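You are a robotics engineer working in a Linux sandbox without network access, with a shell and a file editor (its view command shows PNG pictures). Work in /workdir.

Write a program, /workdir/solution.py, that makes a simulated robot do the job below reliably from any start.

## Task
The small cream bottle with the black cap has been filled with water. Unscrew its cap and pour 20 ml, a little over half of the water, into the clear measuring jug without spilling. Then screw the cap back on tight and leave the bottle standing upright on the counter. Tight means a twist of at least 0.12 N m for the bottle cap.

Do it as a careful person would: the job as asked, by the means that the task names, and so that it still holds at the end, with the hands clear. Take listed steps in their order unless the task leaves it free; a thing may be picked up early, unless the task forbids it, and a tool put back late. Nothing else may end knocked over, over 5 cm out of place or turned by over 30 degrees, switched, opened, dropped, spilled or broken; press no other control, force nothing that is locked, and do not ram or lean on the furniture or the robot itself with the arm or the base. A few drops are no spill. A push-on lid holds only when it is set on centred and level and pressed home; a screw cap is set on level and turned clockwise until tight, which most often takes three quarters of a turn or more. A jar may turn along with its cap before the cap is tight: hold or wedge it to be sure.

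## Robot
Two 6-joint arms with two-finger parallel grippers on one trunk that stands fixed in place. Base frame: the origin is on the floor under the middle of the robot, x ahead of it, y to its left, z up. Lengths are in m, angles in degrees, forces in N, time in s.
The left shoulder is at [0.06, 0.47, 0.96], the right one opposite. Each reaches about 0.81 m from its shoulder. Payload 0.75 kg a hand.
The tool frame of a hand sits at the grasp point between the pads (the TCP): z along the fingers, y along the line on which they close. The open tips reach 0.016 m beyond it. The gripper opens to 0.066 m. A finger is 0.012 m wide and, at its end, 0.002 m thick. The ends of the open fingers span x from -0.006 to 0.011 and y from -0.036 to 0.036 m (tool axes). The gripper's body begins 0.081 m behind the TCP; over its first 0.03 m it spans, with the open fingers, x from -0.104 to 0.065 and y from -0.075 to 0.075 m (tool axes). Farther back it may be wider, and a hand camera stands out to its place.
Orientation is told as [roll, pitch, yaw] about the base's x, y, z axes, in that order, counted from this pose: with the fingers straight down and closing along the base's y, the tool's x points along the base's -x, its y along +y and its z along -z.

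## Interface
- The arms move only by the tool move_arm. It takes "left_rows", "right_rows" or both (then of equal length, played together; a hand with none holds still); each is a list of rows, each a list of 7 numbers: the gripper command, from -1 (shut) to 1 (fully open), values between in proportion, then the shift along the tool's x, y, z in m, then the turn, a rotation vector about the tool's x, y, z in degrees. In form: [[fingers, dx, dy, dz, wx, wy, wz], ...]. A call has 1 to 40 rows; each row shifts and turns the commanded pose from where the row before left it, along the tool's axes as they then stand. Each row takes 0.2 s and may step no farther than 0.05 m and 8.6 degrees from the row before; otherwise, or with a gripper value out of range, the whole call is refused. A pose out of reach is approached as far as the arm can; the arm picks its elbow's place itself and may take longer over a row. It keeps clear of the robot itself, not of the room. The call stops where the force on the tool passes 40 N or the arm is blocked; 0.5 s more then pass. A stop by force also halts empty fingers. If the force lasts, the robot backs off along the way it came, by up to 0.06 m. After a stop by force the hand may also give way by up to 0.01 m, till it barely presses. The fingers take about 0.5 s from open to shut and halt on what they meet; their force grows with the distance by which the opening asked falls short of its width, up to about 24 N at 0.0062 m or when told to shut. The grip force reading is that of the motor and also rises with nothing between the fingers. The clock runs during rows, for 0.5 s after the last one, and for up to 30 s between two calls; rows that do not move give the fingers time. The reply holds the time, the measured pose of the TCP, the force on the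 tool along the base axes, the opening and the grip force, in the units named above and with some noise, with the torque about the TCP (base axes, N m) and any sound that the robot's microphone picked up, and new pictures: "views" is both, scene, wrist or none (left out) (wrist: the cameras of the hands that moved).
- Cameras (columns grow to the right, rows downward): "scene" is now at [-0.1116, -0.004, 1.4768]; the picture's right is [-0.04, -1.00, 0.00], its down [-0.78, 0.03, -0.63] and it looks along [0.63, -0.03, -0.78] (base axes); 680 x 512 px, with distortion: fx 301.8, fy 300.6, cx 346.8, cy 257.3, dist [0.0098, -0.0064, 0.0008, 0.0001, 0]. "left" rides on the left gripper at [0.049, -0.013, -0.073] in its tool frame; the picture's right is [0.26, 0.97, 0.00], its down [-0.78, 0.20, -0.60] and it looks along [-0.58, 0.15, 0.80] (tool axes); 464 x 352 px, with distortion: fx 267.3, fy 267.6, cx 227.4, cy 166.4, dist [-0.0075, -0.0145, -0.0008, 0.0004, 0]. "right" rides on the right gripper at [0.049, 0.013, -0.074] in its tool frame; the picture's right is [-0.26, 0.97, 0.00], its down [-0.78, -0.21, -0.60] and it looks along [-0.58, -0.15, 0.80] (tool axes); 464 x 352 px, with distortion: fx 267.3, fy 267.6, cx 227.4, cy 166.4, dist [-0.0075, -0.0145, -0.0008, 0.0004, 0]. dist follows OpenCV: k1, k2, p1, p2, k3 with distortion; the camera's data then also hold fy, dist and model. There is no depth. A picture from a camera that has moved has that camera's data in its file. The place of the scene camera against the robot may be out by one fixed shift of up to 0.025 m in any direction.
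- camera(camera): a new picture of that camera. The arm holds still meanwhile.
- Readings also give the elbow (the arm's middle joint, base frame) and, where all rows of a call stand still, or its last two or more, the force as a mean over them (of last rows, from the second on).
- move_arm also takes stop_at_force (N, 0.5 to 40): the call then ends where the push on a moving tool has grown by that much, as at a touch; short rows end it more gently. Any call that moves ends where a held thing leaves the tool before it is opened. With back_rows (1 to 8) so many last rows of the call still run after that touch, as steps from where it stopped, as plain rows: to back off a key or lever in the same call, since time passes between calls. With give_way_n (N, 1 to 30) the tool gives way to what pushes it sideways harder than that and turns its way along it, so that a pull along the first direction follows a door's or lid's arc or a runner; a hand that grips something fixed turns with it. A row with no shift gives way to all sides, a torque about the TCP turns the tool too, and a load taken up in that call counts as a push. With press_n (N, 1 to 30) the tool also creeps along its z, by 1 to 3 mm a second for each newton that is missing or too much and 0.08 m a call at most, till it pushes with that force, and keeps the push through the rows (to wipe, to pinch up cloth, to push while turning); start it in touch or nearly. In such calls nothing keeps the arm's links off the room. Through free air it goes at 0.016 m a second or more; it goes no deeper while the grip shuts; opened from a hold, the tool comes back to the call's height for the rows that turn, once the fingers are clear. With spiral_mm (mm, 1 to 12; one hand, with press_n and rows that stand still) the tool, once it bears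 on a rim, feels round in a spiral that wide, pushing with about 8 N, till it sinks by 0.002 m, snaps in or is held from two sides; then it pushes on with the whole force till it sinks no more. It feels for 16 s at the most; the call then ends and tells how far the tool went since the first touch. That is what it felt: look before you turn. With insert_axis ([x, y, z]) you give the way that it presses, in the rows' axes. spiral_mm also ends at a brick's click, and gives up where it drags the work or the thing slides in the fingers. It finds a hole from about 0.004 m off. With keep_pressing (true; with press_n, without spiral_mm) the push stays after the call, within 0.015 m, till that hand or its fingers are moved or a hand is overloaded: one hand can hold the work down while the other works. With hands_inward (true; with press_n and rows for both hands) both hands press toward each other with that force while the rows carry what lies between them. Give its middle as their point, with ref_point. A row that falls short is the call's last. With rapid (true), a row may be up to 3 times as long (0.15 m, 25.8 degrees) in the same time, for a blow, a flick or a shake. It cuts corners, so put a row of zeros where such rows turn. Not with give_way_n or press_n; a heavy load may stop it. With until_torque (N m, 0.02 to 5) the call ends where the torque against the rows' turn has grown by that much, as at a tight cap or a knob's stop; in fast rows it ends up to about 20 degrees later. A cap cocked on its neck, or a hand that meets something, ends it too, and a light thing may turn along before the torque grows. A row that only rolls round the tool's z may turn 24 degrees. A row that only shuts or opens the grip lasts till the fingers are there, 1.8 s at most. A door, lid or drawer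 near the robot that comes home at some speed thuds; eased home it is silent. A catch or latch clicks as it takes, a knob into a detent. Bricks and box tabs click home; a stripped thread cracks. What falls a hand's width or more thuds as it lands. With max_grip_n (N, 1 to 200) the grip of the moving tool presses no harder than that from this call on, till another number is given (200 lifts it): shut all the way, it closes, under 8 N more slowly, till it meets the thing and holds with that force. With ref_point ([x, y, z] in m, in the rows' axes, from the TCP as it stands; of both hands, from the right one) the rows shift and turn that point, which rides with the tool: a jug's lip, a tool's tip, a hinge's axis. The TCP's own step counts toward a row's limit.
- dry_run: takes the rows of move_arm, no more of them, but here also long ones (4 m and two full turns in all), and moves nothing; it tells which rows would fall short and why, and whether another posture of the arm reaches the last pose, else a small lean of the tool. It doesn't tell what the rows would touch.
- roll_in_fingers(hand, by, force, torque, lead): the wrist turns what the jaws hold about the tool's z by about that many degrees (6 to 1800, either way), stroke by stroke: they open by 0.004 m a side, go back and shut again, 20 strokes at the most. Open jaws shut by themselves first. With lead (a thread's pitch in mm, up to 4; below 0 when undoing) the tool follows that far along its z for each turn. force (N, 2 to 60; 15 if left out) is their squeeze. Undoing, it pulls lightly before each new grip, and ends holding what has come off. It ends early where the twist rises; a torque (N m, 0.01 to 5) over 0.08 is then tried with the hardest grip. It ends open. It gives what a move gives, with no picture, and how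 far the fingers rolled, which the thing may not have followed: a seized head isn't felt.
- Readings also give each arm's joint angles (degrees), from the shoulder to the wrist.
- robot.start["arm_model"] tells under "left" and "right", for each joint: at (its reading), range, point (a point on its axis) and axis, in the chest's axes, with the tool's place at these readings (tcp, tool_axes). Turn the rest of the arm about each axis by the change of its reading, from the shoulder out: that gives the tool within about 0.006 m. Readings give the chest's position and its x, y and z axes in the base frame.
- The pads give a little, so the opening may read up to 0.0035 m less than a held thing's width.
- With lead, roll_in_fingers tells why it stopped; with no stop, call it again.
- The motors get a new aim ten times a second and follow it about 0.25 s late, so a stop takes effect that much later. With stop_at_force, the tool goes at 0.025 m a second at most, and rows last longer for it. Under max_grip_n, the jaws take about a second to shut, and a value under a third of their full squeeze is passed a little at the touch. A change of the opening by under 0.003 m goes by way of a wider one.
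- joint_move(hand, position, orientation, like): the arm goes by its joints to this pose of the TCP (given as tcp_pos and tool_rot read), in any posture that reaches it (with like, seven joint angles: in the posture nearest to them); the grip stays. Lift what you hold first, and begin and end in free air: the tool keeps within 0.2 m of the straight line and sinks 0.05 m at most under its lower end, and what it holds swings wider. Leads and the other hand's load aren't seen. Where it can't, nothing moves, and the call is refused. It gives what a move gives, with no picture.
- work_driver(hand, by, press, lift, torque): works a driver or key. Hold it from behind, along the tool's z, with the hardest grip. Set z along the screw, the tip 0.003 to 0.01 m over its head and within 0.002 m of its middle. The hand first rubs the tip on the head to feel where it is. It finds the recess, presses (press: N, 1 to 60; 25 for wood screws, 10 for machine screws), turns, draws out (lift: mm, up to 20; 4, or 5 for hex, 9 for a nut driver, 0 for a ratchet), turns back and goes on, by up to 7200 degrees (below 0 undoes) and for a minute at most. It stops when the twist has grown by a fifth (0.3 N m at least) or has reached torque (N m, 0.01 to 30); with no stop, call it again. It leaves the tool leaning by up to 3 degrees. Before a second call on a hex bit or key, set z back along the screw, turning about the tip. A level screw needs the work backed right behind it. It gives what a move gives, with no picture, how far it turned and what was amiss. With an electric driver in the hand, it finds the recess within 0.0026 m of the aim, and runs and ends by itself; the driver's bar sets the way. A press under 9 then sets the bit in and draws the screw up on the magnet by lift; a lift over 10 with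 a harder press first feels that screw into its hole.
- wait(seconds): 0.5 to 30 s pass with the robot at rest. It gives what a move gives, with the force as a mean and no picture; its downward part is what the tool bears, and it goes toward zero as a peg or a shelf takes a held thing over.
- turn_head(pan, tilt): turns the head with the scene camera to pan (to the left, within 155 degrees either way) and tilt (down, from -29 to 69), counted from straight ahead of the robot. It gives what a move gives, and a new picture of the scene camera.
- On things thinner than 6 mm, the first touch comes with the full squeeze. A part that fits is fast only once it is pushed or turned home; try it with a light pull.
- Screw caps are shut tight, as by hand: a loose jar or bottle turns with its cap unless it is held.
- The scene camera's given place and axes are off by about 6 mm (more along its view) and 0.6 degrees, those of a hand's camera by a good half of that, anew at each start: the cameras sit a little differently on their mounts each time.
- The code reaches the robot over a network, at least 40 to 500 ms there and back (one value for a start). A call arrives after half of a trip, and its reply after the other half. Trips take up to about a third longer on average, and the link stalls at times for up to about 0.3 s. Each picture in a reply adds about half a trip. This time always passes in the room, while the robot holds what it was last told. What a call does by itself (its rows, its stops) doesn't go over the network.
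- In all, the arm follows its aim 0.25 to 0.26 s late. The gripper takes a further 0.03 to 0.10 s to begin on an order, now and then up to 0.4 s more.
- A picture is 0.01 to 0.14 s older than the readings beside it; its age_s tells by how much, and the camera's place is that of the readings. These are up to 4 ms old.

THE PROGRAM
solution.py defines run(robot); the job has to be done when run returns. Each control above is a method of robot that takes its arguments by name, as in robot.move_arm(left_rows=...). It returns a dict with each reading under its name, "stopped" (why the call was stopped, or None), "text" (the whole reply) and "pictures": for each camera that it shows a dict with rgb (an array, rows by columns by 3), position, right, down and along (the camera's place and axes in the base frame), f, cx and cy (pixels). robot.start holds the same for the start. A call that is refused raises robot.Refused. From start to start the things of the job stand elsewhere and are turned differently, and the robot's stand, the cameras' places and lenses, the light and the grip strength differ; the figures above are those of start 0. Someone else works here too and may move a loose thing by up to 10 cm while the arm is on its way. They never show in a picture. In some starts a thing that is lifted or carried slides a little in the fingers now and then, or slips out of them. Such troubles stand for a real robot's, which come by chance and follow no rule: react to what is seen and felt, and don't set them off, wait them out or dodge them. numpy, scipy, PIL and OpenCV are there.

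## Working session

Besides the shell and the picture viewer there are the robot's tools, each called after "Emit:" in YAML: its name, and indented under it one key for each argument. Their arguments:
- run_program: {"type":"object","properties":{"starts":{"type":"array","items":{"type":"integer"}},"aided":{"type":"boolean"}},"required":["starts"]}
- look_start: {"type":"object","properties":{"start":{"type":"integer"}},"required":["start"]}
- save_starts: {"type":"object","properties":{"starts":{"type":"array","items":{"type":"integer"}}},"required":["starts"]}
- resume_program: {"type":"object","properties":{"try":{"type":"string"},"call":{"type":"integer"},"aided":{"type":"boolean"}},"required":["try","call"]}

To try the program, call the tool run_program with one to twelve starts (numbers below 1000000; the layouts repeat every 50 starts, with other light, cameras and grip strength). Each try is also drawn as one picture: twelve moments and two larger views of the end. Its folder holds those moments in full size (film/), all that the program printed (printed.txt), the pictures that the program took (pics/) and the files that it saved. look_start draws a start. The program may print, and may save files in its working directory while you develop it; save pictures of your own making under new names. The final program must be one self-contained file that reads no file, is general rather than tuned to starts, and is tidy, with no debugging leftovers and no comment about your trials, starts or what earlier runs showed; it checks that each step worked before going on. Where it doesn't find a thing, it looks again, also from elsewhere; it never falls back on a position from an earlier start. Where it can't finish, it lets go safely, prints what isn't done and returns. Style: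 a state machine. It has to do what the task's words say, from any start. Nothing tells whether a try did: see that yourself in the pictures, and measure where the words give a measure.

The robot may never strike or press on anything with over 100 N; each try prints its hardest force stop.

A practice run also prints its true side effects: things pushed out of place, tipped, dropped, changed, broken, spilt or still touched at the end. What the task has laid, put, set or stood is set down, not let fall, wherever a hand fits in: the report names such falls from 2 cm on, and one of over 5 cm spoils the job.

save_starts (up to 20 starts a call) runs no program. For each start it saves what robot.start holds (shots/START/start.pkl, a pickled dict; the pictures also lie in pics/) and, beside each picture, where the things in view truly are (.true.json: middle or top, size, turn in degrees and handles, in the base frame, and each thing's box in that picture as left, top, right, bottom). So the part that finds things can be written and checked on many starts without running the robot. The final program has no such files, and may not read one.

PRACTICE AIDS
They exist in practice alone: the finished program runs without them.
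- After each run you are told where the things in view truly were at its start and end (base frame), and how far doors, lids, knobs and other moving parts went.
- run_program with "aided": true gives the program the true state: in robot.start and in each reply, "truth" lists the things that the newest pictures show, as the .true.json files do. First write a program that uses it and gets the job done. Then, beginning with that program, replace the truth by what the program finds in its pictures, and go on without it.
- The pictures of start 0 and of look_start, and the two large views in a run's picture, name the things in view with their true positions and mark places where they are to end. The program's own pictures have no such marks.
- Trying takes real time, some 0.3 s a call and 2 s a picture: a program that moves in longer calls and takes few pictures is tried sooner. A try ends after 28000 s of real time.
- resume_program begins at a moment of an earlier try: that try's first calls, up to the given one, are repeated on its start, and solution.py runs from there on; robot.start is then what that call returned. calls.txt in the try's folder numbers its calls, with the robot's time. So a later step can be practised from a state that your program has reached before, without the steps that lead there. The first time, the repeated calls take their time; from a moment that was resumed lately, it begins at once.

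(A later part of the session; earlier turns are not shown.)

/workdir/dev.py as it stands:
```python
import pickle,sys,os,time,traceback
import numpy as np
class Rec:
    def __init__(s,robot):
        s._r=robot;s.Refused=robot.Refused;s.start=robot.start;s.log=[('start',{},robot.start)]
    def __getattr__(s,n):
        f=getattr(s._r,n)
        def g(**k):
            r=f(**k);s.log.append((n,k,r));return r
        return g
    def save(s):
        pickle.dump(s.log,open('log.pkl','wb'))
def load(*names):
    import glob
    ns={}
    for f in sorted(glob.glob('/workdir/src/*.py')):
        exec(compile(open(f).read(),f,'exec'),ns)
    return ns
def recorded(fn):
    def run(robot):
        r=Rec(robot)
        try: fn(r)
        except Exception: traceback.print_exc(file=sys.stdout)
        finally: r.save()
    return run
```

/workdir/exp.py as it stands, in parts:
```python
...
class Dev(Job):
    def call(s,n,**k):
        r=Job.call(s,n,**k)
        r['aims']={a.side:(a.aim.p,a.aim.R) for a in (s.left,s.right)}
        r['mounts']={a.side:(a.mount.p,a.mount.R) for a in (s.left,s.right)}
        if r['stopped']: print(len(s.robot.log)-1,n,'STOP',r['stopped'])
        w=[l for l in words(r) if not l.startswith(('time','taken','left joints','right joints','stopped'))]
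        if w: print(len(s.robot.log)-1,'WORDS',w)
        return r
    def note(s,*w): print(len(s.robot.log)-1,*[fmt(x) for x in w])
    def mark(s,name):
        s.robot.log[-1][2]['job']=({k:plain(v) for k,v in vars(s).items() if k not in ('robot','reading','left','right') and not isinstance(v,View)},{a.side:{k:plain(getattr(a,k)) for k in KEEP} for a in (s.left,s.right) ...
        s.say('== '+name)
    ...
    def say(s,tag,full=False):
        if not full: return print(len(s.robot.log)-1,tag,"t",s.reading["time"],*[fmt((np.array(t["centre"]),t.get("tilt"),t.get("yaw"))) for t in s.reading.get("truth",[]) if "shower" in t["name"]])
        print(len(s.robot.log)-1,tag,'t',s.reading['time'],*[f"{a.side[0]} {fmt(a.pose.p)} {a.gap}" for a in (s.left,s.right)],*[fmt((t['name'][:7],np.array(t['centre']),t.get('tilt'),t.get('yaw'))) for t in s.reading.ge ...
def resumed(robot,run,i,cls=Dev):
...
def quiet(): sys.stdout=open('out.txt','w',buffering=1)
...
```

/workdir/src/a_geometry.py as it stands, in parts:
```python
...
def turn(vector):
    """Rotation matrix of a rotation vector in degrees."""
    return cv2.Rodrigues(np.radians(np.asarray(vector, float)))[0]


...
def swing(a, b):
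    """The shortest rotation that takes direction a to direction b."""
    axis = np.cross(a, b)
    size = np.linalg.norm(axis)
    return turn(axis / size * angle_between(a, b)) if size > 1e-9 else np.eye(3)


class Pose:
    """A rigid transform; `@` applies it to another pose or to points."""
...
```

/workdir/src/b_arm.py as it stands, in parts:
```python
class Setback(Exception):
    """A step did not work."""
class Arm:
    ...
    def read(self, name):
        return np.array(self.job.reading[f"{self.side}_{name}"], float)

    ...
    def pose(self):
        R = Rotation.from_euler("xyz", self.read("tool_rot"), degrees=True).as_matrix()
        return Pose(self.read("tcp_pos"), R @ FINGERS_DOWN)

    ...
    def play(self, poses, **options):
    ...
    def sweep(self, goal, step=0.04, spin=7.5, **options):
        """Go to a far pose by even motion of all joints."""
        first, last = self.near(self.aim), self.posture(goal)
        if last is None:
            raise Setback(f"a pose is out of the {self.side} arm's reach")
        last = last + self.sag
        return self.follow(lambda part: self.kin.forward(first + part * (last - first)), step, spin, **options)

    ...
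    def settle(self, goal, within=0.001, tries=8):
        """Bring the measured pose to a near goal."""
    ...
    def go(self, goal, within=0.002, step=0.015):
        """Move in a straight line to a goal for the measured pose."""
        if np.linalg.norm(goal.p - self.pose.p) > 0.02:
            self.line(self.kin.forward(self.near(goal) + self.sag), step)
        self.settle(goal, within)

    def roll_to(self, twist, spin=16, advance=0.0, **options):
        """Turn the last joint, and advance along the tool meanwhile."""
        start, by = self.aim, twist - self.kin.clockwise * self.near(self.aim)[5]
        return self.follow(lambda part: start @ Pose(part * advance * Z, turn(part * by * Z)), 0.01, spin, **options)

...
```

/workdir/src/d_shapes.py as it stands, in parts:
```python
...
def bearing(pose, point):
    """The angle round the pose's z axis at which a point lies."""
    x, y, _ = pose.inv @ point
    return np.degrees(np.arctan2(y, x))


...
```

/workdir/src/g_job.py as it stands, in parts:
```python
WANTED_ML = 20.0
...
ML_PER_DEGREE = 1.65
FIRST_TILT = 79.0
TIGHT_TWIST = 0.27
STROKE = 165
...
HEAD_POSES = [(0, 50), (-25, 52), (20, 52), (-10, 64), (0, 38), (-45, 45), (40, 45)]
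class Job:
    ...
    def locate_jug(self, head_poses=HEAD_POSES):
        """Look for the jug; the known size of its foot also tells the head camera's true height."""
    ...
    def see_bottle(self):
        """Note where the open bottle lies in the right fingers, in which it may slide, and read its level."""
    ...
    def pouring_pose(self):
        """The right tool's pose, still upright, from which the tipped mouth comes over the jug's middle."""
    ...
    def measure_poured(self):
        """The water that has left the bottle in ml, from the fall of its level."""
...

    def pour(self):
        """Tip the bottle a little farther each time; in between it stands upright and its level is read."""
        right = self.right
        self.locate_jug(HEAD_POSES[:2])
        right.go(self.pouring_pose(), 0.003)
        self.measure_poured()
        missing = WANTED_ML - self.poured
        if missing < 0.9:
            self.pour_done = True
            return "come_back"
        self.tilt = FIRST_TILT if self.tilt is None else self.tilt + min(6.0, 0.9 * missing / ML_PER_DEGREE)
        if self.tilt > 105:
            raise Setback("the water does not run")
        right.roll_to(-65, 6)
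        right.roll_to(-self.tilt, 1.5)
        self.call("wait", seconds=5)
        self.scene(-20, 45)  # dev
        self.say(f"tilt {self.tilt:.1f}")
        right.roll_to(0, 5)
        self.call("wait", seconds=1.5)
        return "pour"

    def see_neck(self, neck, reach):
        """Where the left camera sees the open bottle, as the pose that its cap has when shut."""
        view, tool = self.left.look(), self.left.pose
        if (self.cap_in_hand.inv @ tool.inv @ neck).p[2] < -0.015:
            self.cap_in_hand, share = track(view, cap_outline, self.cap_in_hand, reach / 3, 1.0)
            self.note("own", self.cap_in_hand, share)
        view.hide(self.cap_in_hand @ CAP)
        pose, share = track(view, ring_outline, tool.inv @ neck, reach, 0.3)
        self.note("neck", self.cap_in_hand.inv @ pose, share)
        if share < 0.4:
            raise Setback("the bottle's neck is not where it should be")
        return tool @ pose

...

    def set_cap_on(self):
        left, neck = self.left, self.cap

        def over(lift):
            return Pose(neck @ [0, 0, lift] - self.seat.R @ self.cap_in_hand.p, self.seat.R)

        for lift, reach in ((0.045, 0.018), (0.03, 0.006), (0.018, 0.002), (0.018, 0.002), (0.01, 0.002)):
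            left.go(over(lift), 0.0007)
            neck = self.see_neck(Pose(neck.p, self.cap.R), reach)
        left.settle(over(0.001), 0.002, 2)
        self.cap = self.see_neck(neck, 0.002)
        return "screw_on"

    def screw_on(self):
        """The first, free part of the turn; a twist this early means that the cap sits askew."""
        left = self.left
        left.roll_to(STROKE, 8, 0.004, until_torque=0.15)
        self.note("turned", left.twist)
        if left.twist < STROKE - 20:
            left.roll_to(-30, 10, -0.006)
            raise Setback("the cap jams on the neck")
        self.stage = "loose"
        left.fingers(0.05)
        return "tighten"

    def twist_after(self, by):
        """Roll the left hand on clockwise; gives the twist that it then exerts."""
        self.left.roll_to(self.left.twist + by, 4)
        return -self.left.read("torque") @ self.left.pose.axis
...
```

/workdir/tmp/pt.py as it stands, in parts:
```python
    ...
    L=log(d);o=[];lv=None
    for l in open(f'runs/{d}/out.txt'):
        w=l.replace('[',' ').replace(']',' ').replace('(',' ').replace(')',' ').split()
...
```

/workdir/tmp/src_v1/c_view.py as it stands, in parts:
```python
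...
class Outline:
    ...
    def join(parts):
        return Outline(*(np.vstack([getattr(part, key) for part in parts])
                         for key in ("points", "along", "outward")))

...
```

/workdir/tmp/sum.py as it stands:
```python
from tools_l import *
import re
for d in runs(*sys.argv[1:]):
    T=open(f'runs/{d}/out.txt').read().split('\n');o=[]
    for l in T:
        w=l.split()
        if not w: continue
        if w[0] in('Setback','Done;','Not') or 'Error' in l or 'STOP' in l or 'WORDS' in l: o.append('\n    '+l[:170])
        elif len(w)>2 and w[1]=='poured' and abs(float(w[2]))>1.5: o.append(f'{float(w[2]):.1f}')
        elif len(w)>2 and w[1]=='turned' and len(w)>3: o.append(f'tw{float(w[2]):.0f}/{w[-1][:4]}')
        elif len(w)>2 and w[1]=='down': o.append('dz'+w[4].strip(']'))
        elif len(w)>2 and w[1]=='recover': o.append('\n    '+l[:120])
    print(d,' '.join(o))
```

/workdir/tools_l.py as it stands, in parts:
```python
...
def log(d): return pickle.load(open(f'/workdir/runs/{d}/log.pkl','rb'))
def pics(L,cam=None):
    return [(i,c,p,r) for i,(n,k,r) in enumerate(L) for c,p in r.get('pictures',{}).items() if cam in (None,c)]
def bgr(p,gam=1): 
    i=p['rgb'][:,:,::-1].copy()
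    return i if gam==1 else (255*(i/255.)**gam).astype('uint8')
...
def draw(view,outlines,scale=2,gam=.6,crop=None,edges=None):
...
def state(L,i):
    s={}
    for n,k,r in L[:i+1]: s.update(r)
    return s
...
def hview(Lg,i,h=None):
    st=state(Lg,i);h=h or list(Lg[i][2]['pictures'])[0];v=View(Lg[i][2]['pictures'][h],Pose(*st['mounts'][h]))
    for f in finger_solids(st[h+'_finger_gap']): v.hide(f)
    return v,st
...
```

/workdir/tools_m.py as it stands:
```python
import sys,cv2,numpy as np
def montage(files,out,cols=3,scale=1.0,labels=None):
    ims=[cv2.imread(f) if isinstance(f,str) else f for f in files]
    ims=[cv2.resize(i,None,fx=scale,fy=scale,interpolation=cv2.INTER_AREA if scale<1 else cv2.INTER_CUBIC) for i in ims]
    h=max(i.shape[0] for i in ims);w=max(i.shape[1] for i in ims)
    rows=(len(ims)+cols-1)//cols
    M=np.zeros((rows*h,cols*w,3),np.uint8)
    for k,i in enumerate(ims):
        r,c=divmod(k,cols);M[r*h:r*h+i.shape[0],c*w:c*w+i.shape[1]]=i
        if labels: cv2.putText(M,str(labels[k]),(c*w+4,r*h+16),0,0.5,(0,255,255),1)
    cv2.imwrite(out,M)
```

View /workdir/tmp/a.png

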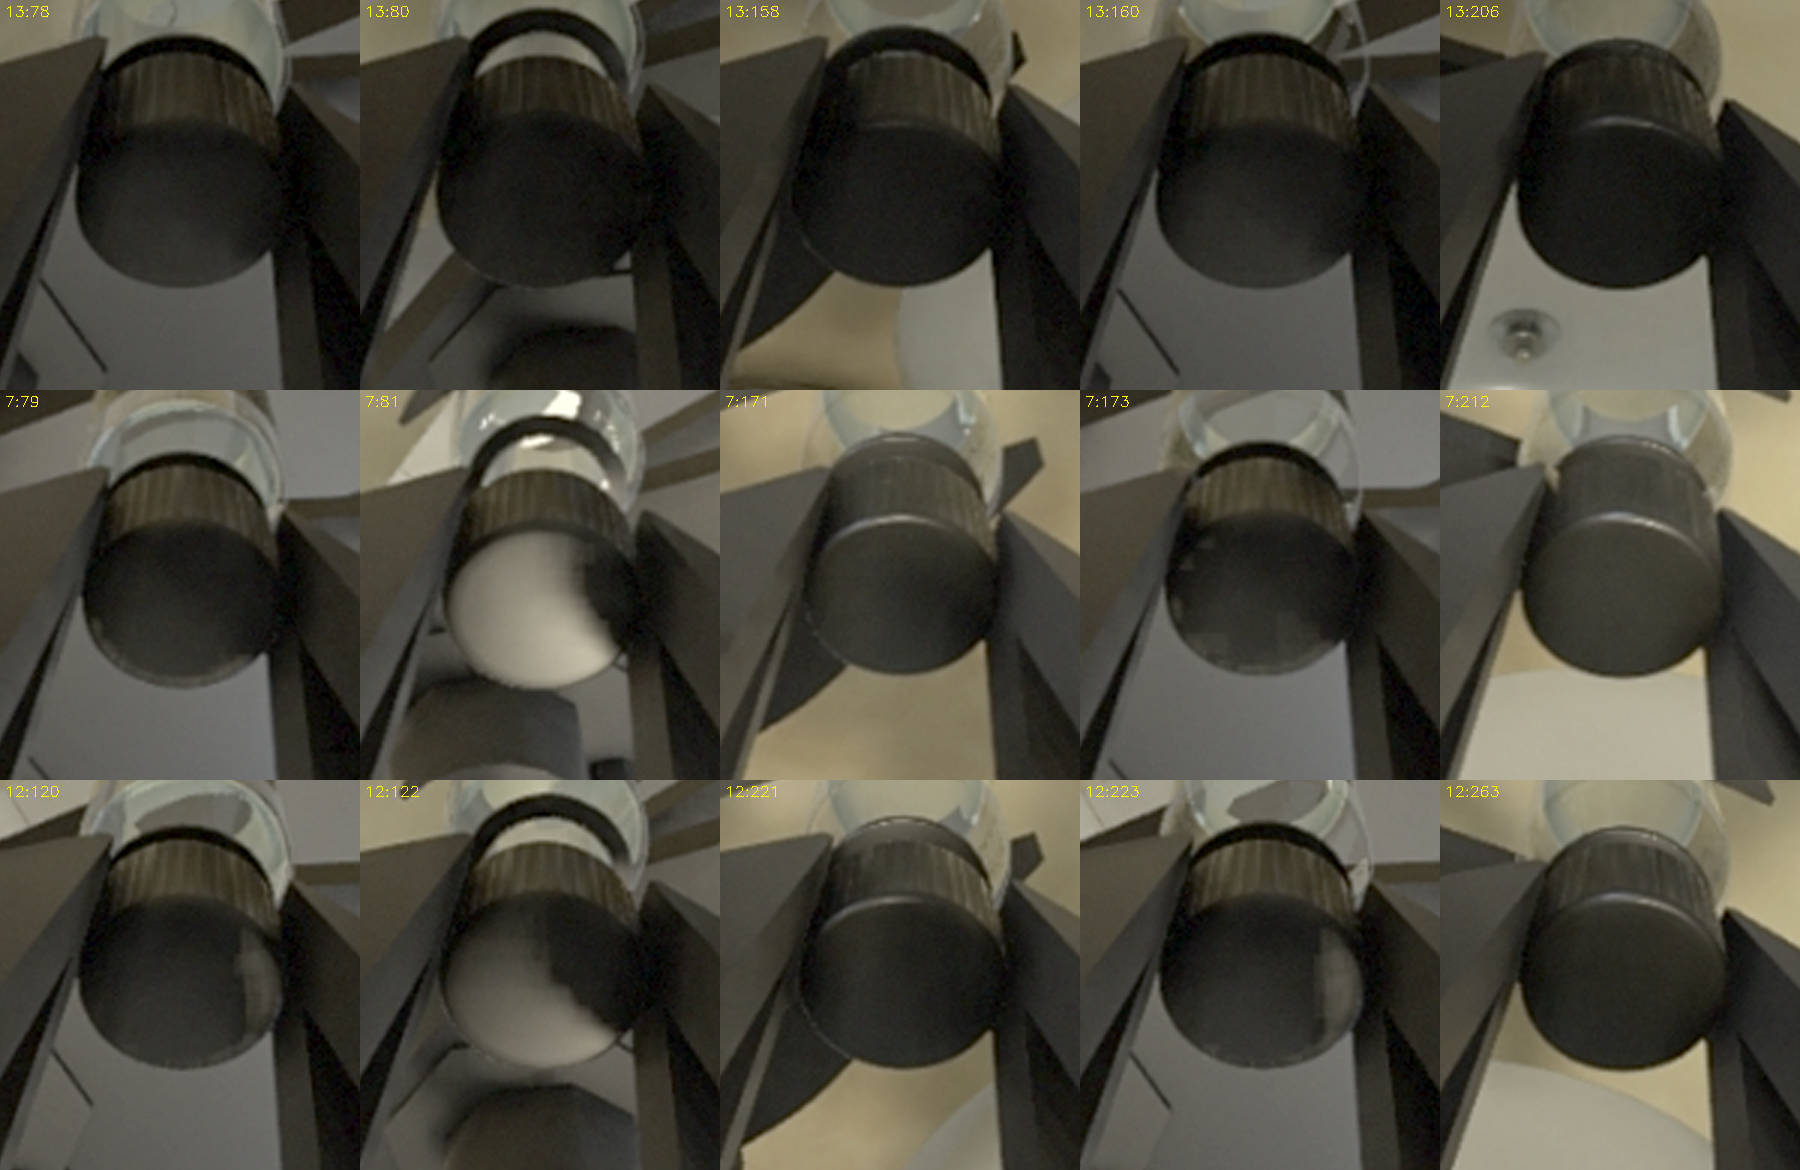

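```bash
cd /workdir && cat > tmp/x.py <<'EOF'
from tools_l import *
L=log('024_start17');P=[x for x in pics(L,'right') if x[0]>92][1:]
P=[P[k] for k in (0,2,5,11,13,15,18,24)]
montage([bgr(p,.7)[20:352,40:440] for i,c,p,r in P],'tmp/a.png',4,1,[f"{i} {state(L,i)['time']}" for i,c,p,r in P])
print(L[P[0][0]][2]['text'])
EOF
./py tmp/x.py
```

```text
taken
```

View /workdir/tmp/a.png

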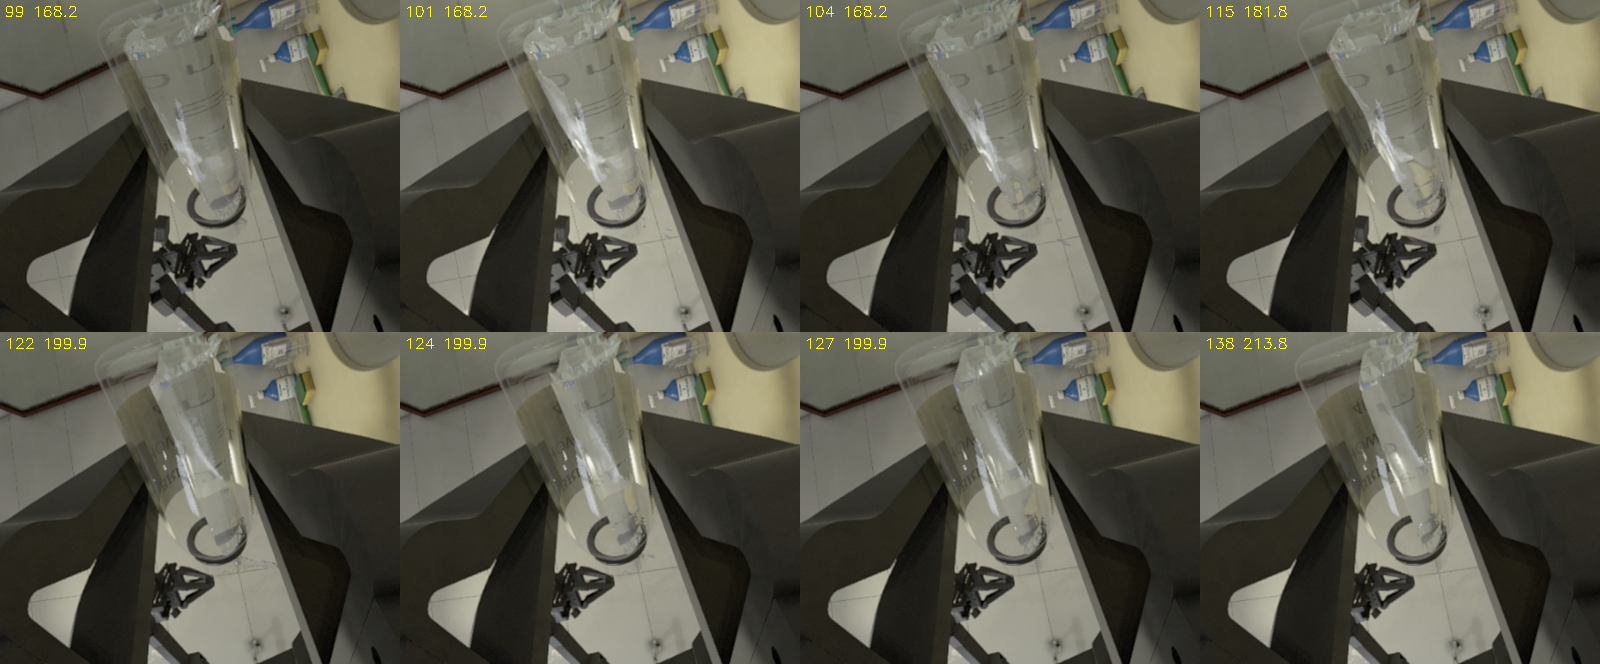

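```bash
cd /workdir && cat > solution.py <<'EOF'
import sys;sys.path.insert(0,'/workdir')
from exp import *
@dev.recorded
def run(robot):
    quiet()
    j=resumed(robot,'022_start17',92)
    r=j.right;r.go(j.pouring_pose(),.003);j.measure_poured()
    for t in np.arange(76,92.1,1):
        r.roll_to(-65,6);base=r.aim
        A=list(np.linspace(0,t-65,int((t-65)/2)+2)[1:]);A+=[A[-1]]+list(np.arange(A[-1]-3,0,-4))+[0]
        r.play([base@Pose(R=turn(-a*Z)) for a in A])
        r.roll_to(0,6);j.call('wait',seconds=1.5)
        j.measure_poured();print('RES',round(t,1),round(j.poured,1))
EOF
```

```text
(no output)
```

Emit:
resume_program:
  try: "022_start17"
  call: 92
  aided: true

```text
start 17: the program ran to its end; ended at 410 s after 89 calls; force stops 0; side effects: gel is still touched; gel/cap is still touched; picture: runs/025_start17/film.png
truly, at the start (base frame, m): shower gel bottle middle [0.296, 0.31, 0.845], turned 57.0 degrees; measuring jug middle [0.381, -0.052, 0.872], turned 72.0 degrees; bottle cap middle [0.296, 0.31, 0.886], turned 57.0 degrees
truly, at the end (base frame, m): shower gel bottle middle [0.411, -0.106, 1.041], turned 121.0 degrees; measuring jug middle [0.381, -0.052, 0.872], turned 72.0 degrees; bottle cap middle [0.253, 0.385, 1.158], turned -21.0 degrees; cleaning cloth middle [0.686, -0.195, 0.818]; round tray middle [0.692, -0.195, 0.815], turned -90.0 degrees
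```

Emit:
resume_program:
  try: "022_start17"
  call: 92
  aided: true

```text
start 17: the program ran to its end; ended at 409 s after 89 calls; force stops 0; side effects: gel is still touched; gel/cap is still touched; picture: runs/026_start17/film.png
truly, at the start (base frame, m): shower gel bottle middle [0.296, 0.31, 0.845], turned 57.0 degrees; measuring jug middle [0.381, -0.052, 0.872], turned 72.0 degrees; bottle cap middle [0.296, 0.31, 0.886], turned 57.0 degrees
truly, at the end (base frame, m): shower gel bottle middle [0.411, -0.106, 1.041], turned 121.0 degrees; measuring jug middle [0.381, -0.052, 0.872], turned 72.0 degrees; bottle cap middle [0.253, 0.385, 1.158], turned -21.0 degrees; cleaning cloth middle [0.686, -0.195, 0.818]; round tray middle [0.692, -0.195, 0.815], turned -90.0 degrees
```

```bash
cd /workdir && for r in 025 026; do grep -E "RES|Err|line" runs/$r*/out.txt | tr '\n' ';'; echo; done
```

```text
RES 76.0 2.0;RES 77.0 2.9;RES 78.0 4.6;RES 79.0 6.0;RES 80.0 7.2;RES 81.0 8.9;RES 82.0 11.3;RES 83.0 12.8;RES 84.0 14.7;RES 85.0 16.5;RES 86.0 17.9;RES 87.0 19.3;RES 88.0 20.9;RES 89.0 22.7;RES 90.0 24.3;RES 91.0 26.1;RES 92.0 27.7;
RES 76.0 1.9;RES 77.0 3.2;RES 78.0 4.9;RES 79.0 6.8;RES 80.0 8.0;RES 81.0 9.5;RES 82.0 11.1;RES 83.0 12.7;RES 84.0 15.5;RES 85.0 17.4;RES 86.0 18.9;RES 87.0 20.4;RES 88.0 22.2;RES 89.0 23.6;RES 90.0 25.1;RES 91.0 26.7;RES 92.0 28.4;
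```

```bash
cd /workdir && cat > tmp/tr.py <<'EOF'
from tools_l import *
d,a,b=sys.argv[1],int(sys.argv[2]),int(sys.argv[3]);L=log(d)
for i in range(a,b+1):
    st=state(L,i);f=lambda x:' '.join(f'{1000*y:6.1f}' for y in x)
    print(i,L[i][0][:6],'L',f(st['left_tcp_pos']),'aim',f(st['aims']['left'][0]-np.array(st['left_tcp_pos'])),'F',st['left_ft_force'],'R',f(st['right_tcp_pos']),f"{1000*(st['aims']['right'][0][2]-st['right_tcp_pos'][2]):.1f}",st['left_finger_gap'],st['right_finger_gap'])
EOF
./py tmp/tr.py 022_start21 166 184
```

```text
166 move_a L  281.2  185.0 1143.3 aim    0.2    2.3    7.2 F [-1.3, -1.5, -0.5] R  290.1  179.9 1084.8 19.7 0.0225 0.026
167 move_a L  281.0  185.1 1142.3 aim   -0.9    2.4    5.5 F [4.7, -8.2, 10.2] R  290.1  179.9 1084.8 19.7 0.0225 0.026
168 move_a L  281.0  185.2 1142.1 aim   -0.1    1.1    5.4 F [2.6, -4.2, 4.0] R  290.1  179.9 1084.8 19.7 0.0225 0.026
169 camera L  281.0  185.2 1142.1 aim   -0.1    1.1    5.4 F [2.6, -4.2, 4.0] R  290.1  179.9 1084.8 19.7 0.0225 0.026
170 move_a L  281.6  184.7 1137.2 aim   -2.3    3.8    7.2 F [8.8, -12.8, 13.2] R  289.8  180.0 1084.5 20.0 0.0225 0.026
171 move_a L  281.6  185.0 1134.6 aim   -1.1    1.2    1.4 F [8.1, -9.7, 16.5] R  289.7  179.9 1081.7 22.8 0.0225 0.026
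172 move_a L  281.4  185.2 1134.4 aim   -1.6    0.8    5.0 F [-0.8, 2.4, -2.4] R  289.6  179.9 1081.4 23.1 0.0225 0.026
173 move_a L  281.3  185.2 1134.5 aim   -1.2    0.0    4.7 F [-2.3, 1.9, -0.2] R  289.6  179.9 1081.5 23.0 0.0225 0.026
174 move_a L  281.7  185.0 1134.6 aim   -0.6    0.3    4.8 F [1.1, -1.4, 3.7] R  290.0  179.8 1081.6 22.9 0.0225 0.026
175 move_a L  281.7  184.9 1134.6 aim   -1.7    0.2    4.8 F [1.0, -1.7, 3.0] R  290.0  179.8 1081.6 22.9 0.0225 0.026
176 move_a L  281.7  184.9 1134.7 aim   -1.9   -0.1    4.7 F [1.1, -1.4, 1.7] R  290.0  179.8 1081.6 22.9 0.0225 0.026
177 move_a L  281.6  184.8 1134.7 aim   -2.0   -0.1    4.8 F [1.1, -0.9, 3.2] R  290.0  179.8 1081.6 22.9 0.0225 0.026
178 move_a L  281.8  184.6 1134.6 aim   -1.2    0.1    2.8 F [4.3, -4.0, 9.0] R  290.2  179.8 1081.6 22.9 0.0225 0.026
179 camera L  281.8  184.6 1134.6 aim   -1.2    0.1    2.8 F [4.3, -4.0, 9.0] R  290.2  179.8 1081.6 22.9 0.0225 0.026
180 move_a L  282.5  185.7 1125.4 aim   -0.8   -0.5   -1.7 F [7.7, -6.5, 20.1] R  290.9  180.2 1072.9 31.6 0.0225 0.026
181 move_a L  283.6  184.8 1119.9 aim   -0.6   -5.2   -9.0 F [-1.4, 6.1, 13.3] R  291.8  179.7 1067.7 36.8 0.0225 0.026
182 move_a L  283.5  184.6 1119.2 aim   -0.2   -3.2   -4.5 F [-1.1, 5.1, 9.3] R  292.0  179.8 1067.0 37.5 0.0225 0.026
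183 camera L  283.5  184.6 1119.2 aim   -0.2   -3.2   -4.5 F [-1.1, 5.1, 9.3] R  292.0  179.8 1067.0 37.5 0.0225 0.026
184 wait L  283.6  184.6 1118.8 aim   -0.3   -3.2   -4.1 F [-1.8, 5.1, 10.1] R  292.1  179.8 1066.6 37.9 0.0225 0.026
```

```bash
cd /workdir && cat > tmp/ed.py <<'EOF'
def sub(f,a,b):
    s=open(f).read();assert s.count(a)==1,(f,a,s.count(a));open(f,'w').write(s.replace(a,b))
def cut(f,a,b,new=''):
    s=open(f).read();assert s.count(a)==1,(a,s.count(a));i=s.index(a);k=s.index(b,i) if b else len(s);open(f,'w').write(s[:i]+new+s[k:])
G='/workdir/src/g_job.py';A='/workdir/src/b_arm.py';D='/workdir/src/d_shapes.py';E='/workdir/src/e_counter.py';C='/workdir/src/c_view.py'
EOF
python - <<'EOF'
exec(open('/workdir/tmp/ed.py').read())
cut(G,'    def pour(self):','    def see_neck','''    def tip(self, tilt):
        """Tip the bottle and right it at once: a short gush doses more evenly than a stream left to run dry."""
        right = self.right
        right.roll_to(-BRIM_TILT, 6)
        down = np.linspace(0, tilt - BRIM_TILT, int((tilt - BRIM_TILT) / 2) + 2)[1:]
        angles = [*down, down[-1], *np.arange(down[-1] - 3, 0, -4), 0]
        right.play([right.aim @ Pose(R=turn(-angle * Z)) for angle in angles])
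        self.say(f"tilt {tilt:.1f}")
        right.roll_to(0, 6)
        self.call("wait", seconds=1.5)

    def pour(self):
        """Tip the bottle a little farther each time; in between it stands upright and its level is read."""
        before = self.poured
        self.locate_jug(HEAD_POSES[:2])
        if np.linalg.norm(self.pouring_pose().p - self.right.pose.p) > 0.012:
            self.right.go(self.pouring_pose(), 0.004)
        self.measure_poured()
        missing = WANTED_ML - self.poured
        if missing < 0.7:
            self.pour_done = True
            return "come_back"
        to_tip_for = 0.8 * missing - 0.25 * (self.poured - before)
        self.tilt = FIRST_TILT if self.tilt is None else self.tilt + np.clip(to_tip_for / ML_PER_DEGREE, 0, 4.5)
        if self.tilt > 108:
            raise Setback("the water does not run")
        self.tip(self.tilt)
        return "pour"

''')
sub(G,'FIRST_TILT = 79.0\n','BRIM_TILT, FIRST_TILT = 62.0, 79.0\n')
cut(G,'    def set_cap_on(self):','    def screw_on','''    def set_cap_on(self):
        """Line the cap up over the neck and lower it; if it lands on the rim, try a little to one side."""
        left, right, neck = self.left, self.right, self.cap

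        def over(lift, aside=(0, 0)):
            return Pose(neck @ [0, 0, lift] - self.seat.R @ (self.cap_in_hand.p - [*aside, 0]), self.seat.R)

        for lift, reach in ((0.045, 0.018), (0.03, 0.006)):
            left.go(over(lift), 0.001)
            neck = self.see_neck(Pose(neck.p, self.cap.R), reach)
        for aside in 0.001 * np.array([(0, 0), (0, 0), (1, 0), (-1, 0), (0, 1), (0, -1)]):
            for reach in (0.006, 0.002):
                left.go(over(0.018), 0.0007)
                neck = self.see_neck(Pose(neck.p, self.cap.R), reach)
            left.go(over(0.015, aside), 0.0005)
            apart = left.pose.p[2] - right.pose.p[2]
            left.settle(over(0.007, aside), 0.0012, 3)
            self.note("entered", 1000 * (apart - left.pose.p[2] + right.pose.p[2]))
            if left.pose.p[2] - right.pose.p[2] < apart - 0.005:
                break
        else:
            raise Setback("the cap does not go over the neck")
        neck = self.see_neck(neck, 0.002)
        left.settle(over(0.001), 0.002, 2)
        self.cap = self.see_neck(neck, 0.002)
        return "screw_on"

''')
EOF
cat > spill.py <<'EOF'
import sys;sys.path.insert(0,'/workdir')
from exp import *
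@dev.recorded
def run(robot):
    quiet()
    j=Dev(robot);s='prepare'
    while s!='come_back':
        s=getattr(j,s)()
        if s=='pour': j.hand_error=np.array([j.jug[0]-.44,-.15,0])
        j.mark(s)
    j.right.sweep(j.hold,.025);j.see_bottle();j.measure_poured()
EOF
cp spill.py solution.py
```

```text
(no output)
```

Emit:
run_program:
  starts: [50,51,52,58,60,63,65,66]
  aided: true

```text
start 50: the program ran to its end; ended at 334 s after 140 calls; force stops 0; side effects: spilled 19 ml or g; gel is still touched; gel/cap is still touched; something was spilt; picture: runs/027_start50/film.png
truly, at the start (base frame, m): shower gel bottle middle [0.241, 0.228, 0.845], turned 97.0 degrees; measuring jug middle [0.298, -0.219, 0.872], turned 107.0 degrees; bottle cap middle [0.241, 0.228, 0.886], turned 97.0 degrees
truly, at the end (base frame, m): shower gel bottle middle [0.286, 0.175, 1.084], turned 123.0 degrees; measuring jug middle [0.298, -0.219, 0.872], turned 107.0 degrees; bottle cap middle [0.252, 0.384, 1.156], turned -46.0 degrees
truly, parts that move: towel ring turns from 0 (shut) to 100 (open) degrees: 0 at the start, 0 to 0 on the way, 0 at the end

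start 51: the program ran to its end; ended at 272 s after 138 calls; force stops 0; side effects: spilled 19 ml or g; gel is still touched; gel/cap is still touched; something was spilt; picture: runs/027_start51/film.png
truly, at the start (base frame, m): shower gel bottle middle [0.475, 0.162, 0.845], turned -165.0 degrees; measuring jug middle [0.378, -0.26, 0.872], turned 55.0 degrees; bottle cap middle [0.475, 0.162, 0.886], turned -165.0 degrees
truly, at the end (base frame, m): shower gel bottle middle [0.283, 0.177, 1.084], turned 140.0 degrees; measuring jug middle [0.378, -0.26, 0.872], turned 55.0 degrees; bottle cap middle [0.25, 0.384, 1.157], turned -25.0 degrees
truly, parts that move: basin stopper slides from 0 (shut) to 13 (open) mm: 13 at the start, 13 to 13 on the way, 13 at the end

start 52: the program ran to its end; ended at 270 s after 131 calls; force stops 0; side effects: spilled 20 ml or g; gel is still touched; gel/cap is still touched; something was spilt; picture: runs/027_start52/film.png
truly, at the start (base frame, m): shower gel bottle middle [0.311, 0.356, 0.845], turned -132.0 degrees; measuring jug middle [0.398, -0.151, 0.872], turned 75.0 degrees; bottle cap middle [0.311, 0.356, 0.886], turned -132.0 degrees
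truly, at the end (base frame, m): shower gel bottle middle [0.283, 0.178, 1.082], turned 119.0 degrees; measuring jug middle [0.398, -0.151, 0.872], turned 75.0 degrees; bottle cap middle [0.255, 0.387, 1.159], turned -50.0 degrees

start 58: the program ran to its end; ended at 318 s after 140 calls; force stops 0; side effects: spilled 20 ml or g; gel is still touched; gel/cap is still touched; something was spilt; picture: runs/027_start58/film.png
truly, at the start (base frame, m): shower gel bottle middle [0.358, 0.046, 0.845], turned -62.0 degrees; measuring jug middle [0.378, -0.153, 0.872], turned 144.0 degrees; bottle cap middle [0.358, 0.046, 0.886], turned -62.0 degrees
truly, at the end (base frame, m): shower gel bottle middle [0.286, 0.169, 1.077], turned 142.0 degrees; measuring jug middle [0.378, -0.153, 0.872], turned 144.0 degrees; bottle cap middle [0.254, 0.383, 1.158], turned -32.0 degrees
truly, parts that move: towel ring turns from 0 (shut) to 100 (open) degrees: 0 at the start, 0 to 0 on the way, 0 at the end

start 60: the program ran to its end; ended at 301 s after 163 calls; force stops 0; side effects: spilled 19 ml or g; gel is still touched; gel/cap is still touched; something was spilt; picture: runs/027_start60/film.png
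truly, at the start (base frame, m): shower gel bottle middle [0.531, 0.101, 0.845], turned 20.0 degrees; measuring jug middle [0.421, -0.288, 0.872], turned -143.0 degrees; bottle cap middle [0.531, 0.101, 0.886], turned 20.0 degrees
truly, at the end (base frame, m): shower gel bottle middle [0.286, 0.176, 1.081], turned 129.0 degrees; measuring jug middle [0.421, -0.288, 0.872], turned -143.0 degrees; bottle cap middle [0.257, 0.388, 1.159], turned -37.0 degrees
truly, parts that move: basin stopper slides from 0 (shut) to 13 (open) mm: 13 at the start, 13 to 13 on the way, 13 at the end; towel ring turns from 0 (shut) to 100 (open) degrees: 0 at the start, 0 to 0 on the way, 0 at the end

start 63: the program ran to its end; ended at 297 s after 123 calls; force stops 0; side effects: spilled 18 ml or g; gel is still touched; gel/cap is still touched; something was spilt; picture: runs/027_start63/film.png
truly, at the start (base frame, m): shower gel bottle middle [0.273, 0.272, 0.845], turned 98.0 degrees; measuring jug middle [0.384, -0.207, 0.872], turned 105.0 degrees; bottle cap middle [0.273, 0.272, 0.886], turned 98.0 degrees
truly, at the end (base frame, m): shower gel bottle middle [0.293, 0.179, 1.091], turned 153.0 degrees; measuring jug middle [0.384, -0.207, 0.872], turned 105.0 degrees; bottle cap middle [0.253, 0.389, 1.158], turned -11.0 degrees

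start 65: the program ran to its end; ended at 226 s after 122 calls; force stops 0; side effects: spilled 20 ml or g; gel is still touched; gel/cap is still touched; something was spilt; picture: runs/027_start65/film.png
truly, at the start (base frame, m): shower gel bottle middle [0.356, 0.245, 0.845], turned 132.0 degrees; measuring jug middle [0.364, -0.169, 0.872], turned 165.0 degrees; bottle cap middle [0.356, 0.245, 0.886], turned 132.0 degrees
truly, at the end (base frame, m): shower gel bottle middle [0.297, 0.181, 1.084], turned 176.0 degrees; measuring jug middle [0.364, -0.169, 0.872], turned 165.0 degrees; bottle cap middle [0.253, 0.39, 1.158], turned 28.0 degrees

start 66: the program ran to its end; ended at 248 s after 128 calls; force stops 0; side effects: spilled 19 ml or g; gel is still touched; gel/cap is still touched; something was spilt; picture: runs/027_start66/film.png
truly, at the start (base frame, m): shower gel bottle middle [0.285, 0.218, 0.845], turned 21.0 degrees; measuring jug middle [0.357, -0.165, 0.872], turned -119.0 degrees; bottle cap middle [0.285, 0.218, 0.886], turned 21.0 degrees
truly, at the end (base frame, m): shower gel bottle middle [0.286, 0.177, 1.092], turned 159.0 degrees; measuring jug middle [0.357, -0.165, 0.872], turned -119.0 degrees; bottle cap middle [0.253, 0.386, 1.159], turned -8.0 degrees
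```

```bash
cd /workdir && ./py tmp/sum.py 027
```

```text
027_start50 3.8 10.0 17.1 19.0 20.1 20.4
027_start51 2.8 8.4 16.5 18.9 20.1 20.3
027_start52 2.7 5.4 17.0 18.0 20.0 20.3
027_start58 3.8 11.0 16.5 18.9 20.5 20.6
027_start60 3.7 10.6 17.2 19.5 19.6
027_start63 1.6 3.9 11.8 18.9 20.5 18.2
027_start65 10.0 16.5 18.9 19.9 20.4
027_start66 4.8 12.3 17.2 19.4 19.6
```

```bash
cd /workdir && for s in 52 63; do grep -E " level | poured " runs/027_start$s/out.txt | cut -c1-110; done; cat > tmp/lvs.py <<'EOF'
from tools_l import *
ims=[];lab=[]
for d in sys.argv[1:]:
    L=log(d)
    for l in open(f'runs/{d}/out.txt'):
        w=l.replace('[',' ').replace(']',' ').split()
        if len(w)>2 and w[1]=='level':
            v,st=hview(L,int(w[0]),'right');p=Pose(np.array(w[4:7],float)/1000,swing(Z,np.array(w[7:10],float)))
            line=np.array([[BORE*np.cos(a),BORE*np.sin(a),float(w[2])/1000-.093] for a in np.radians(bearing(p,v.pose.p)+np.linspace(-60,60,7))])
            ims.append(draw(v,[(RING[::4],p),(line,p)],1.3,.7,(130,0,200,280)));lab.append(f'{d[9:]}:{w[0]} {w[2]}')
montage(ims,'tmp/a.png',8,1,lab)
EOF
./py tmp/lvs.py 027_start52 027_start63
```

```text
81 level 59.9 0.3217 [-47.2 0.3 -8.5][-0.999 0.020 -0.035] 0.9444 0.0262
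92 level 60.1 0.6886 [-47.0 -0.3 -9.5][-0.999 0.007 -0.037] 0.8431 0.026
92 poured 0 60.1 [-46.7 -0.2 -9.7][-0.999 0.007 -0.037]
98 level 59.9 0.6604 [-47.0 -0.3 -9.6][-0.999 0.008 -0.038] 0.8039 0.026
98 poured 0.1267 60.1 [-46.7 -0.2 -9.8][-0.999 0.008 -0.038]
104 level 56.7 0.651 [-47.3 -0.2 -10.5][-0.996 0.009 -0.084] 0.8472 0.026
104 poured 2.661 60.9 [-47.3 -0.2 -10.5][-0.996 0.009 -0.084]
110 level 52.5 0.04753 [-47.1 -0.2 -10.9][-0.995 0.012 -0.095] 0.9011 0.0259
110 poured 5.448 61.1 [-47.4 -0.2 -10.7][-0.995 0.012 -0.095]
116 level 32.9 0.5589 [-46.2 -0.1 -11.2][-1.000 -0.003 -0.015] 0.59 0.0259
116 poured 16.98 59.7 [-46.5 -0.4 -9.4][-1.000 -0.003 -0.015]
122 level 32.3 0.9357 [-47.1 0.0 -11.1][-0.997 0.013 -0.073] 0.88 0.0255
122 poured 17.99 60.7 [-47.3 -0.1 -10.2][-0.997 0.013 -0.073]
128 level 29.3 0.5044 [-42.8 0.1 -11.2][-0.997 0.017 -0.081] 0.9 0.0255
128 poured 20.02 60.9 [-47.4 -0.1 -10.4][-0.997 0.017 -0.081]
130 level 28.7 0.3576 [-43.0 0.0 -10.8][-0.997 0.015 -0.070] 0.96 0.0255
131 level 28.7 0.3292 [-43.0 0.0 -10.8][-0.997 0.015 -0.071] 0.95 0.0255
131 poured 20.27 60.7 [-47.3 -0.1 -10.2][-0.997 0.015 -0.071]
86 level 59.7 0.3044 [-52.4 0.3 -4.1][-1.000 0.014 -0.001] 0.9348 0.0267
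96 level 57.1 0.4392 [-57.5 -0.1 -1.8][-1.000 -0.006 0.002] 0.4118 0.0267
96 poured 1.647 59.7 [-53.9 -0.6 -2.8][-1.000 -0.006 0.002]
102 level 52.9 0.4786 [-53.7 0.3 -3.9][-0.999 0.029 -0.033] 0.7816 0.0267
102 poured 3.928 59.1 [-67.9 -3.0 6.3][-0.999 0.029 -0.033]
108 level 41.1 0.2358 [-53.3 0.3 -4.8][-0.998 0.024 -0.056] 0.88 0.0267
108 poured 11.78 59.7 [-67.9 -3.1 5.7][-0.998 0.024 -0.056]
114 level 29.7 0.3667 [-51.5 0.3 -6.0][-1.000 -0.000 0.015] 0.63 0.0267
114 poured 18.88 59.5 [-53.7 -0.5 -2.6][-1.000 -0.000 0.015]
120 level 27.1 0.5259 [-51.6 0.4 -5.8][-1.000 0.005 0.017] 0.63 0.0267
120 poured 20.52 59.5 [-53.4 -0.3 -2.8][-1.000 0.005 0.017]
122 level 30.7 0.4349 [-52.8 0.1 -5.5][-0.998 0.009 -0.064] 0.91 0.0267
123 level 30.7 0.4289 [-52.9 0.1 -5.5][-0.998 0.008 -0.063] 0.93 0.0267
123 poured 18.24 59.5 [-68.7 -3.6 6.1][-0.998 0.008 -0.063]
```

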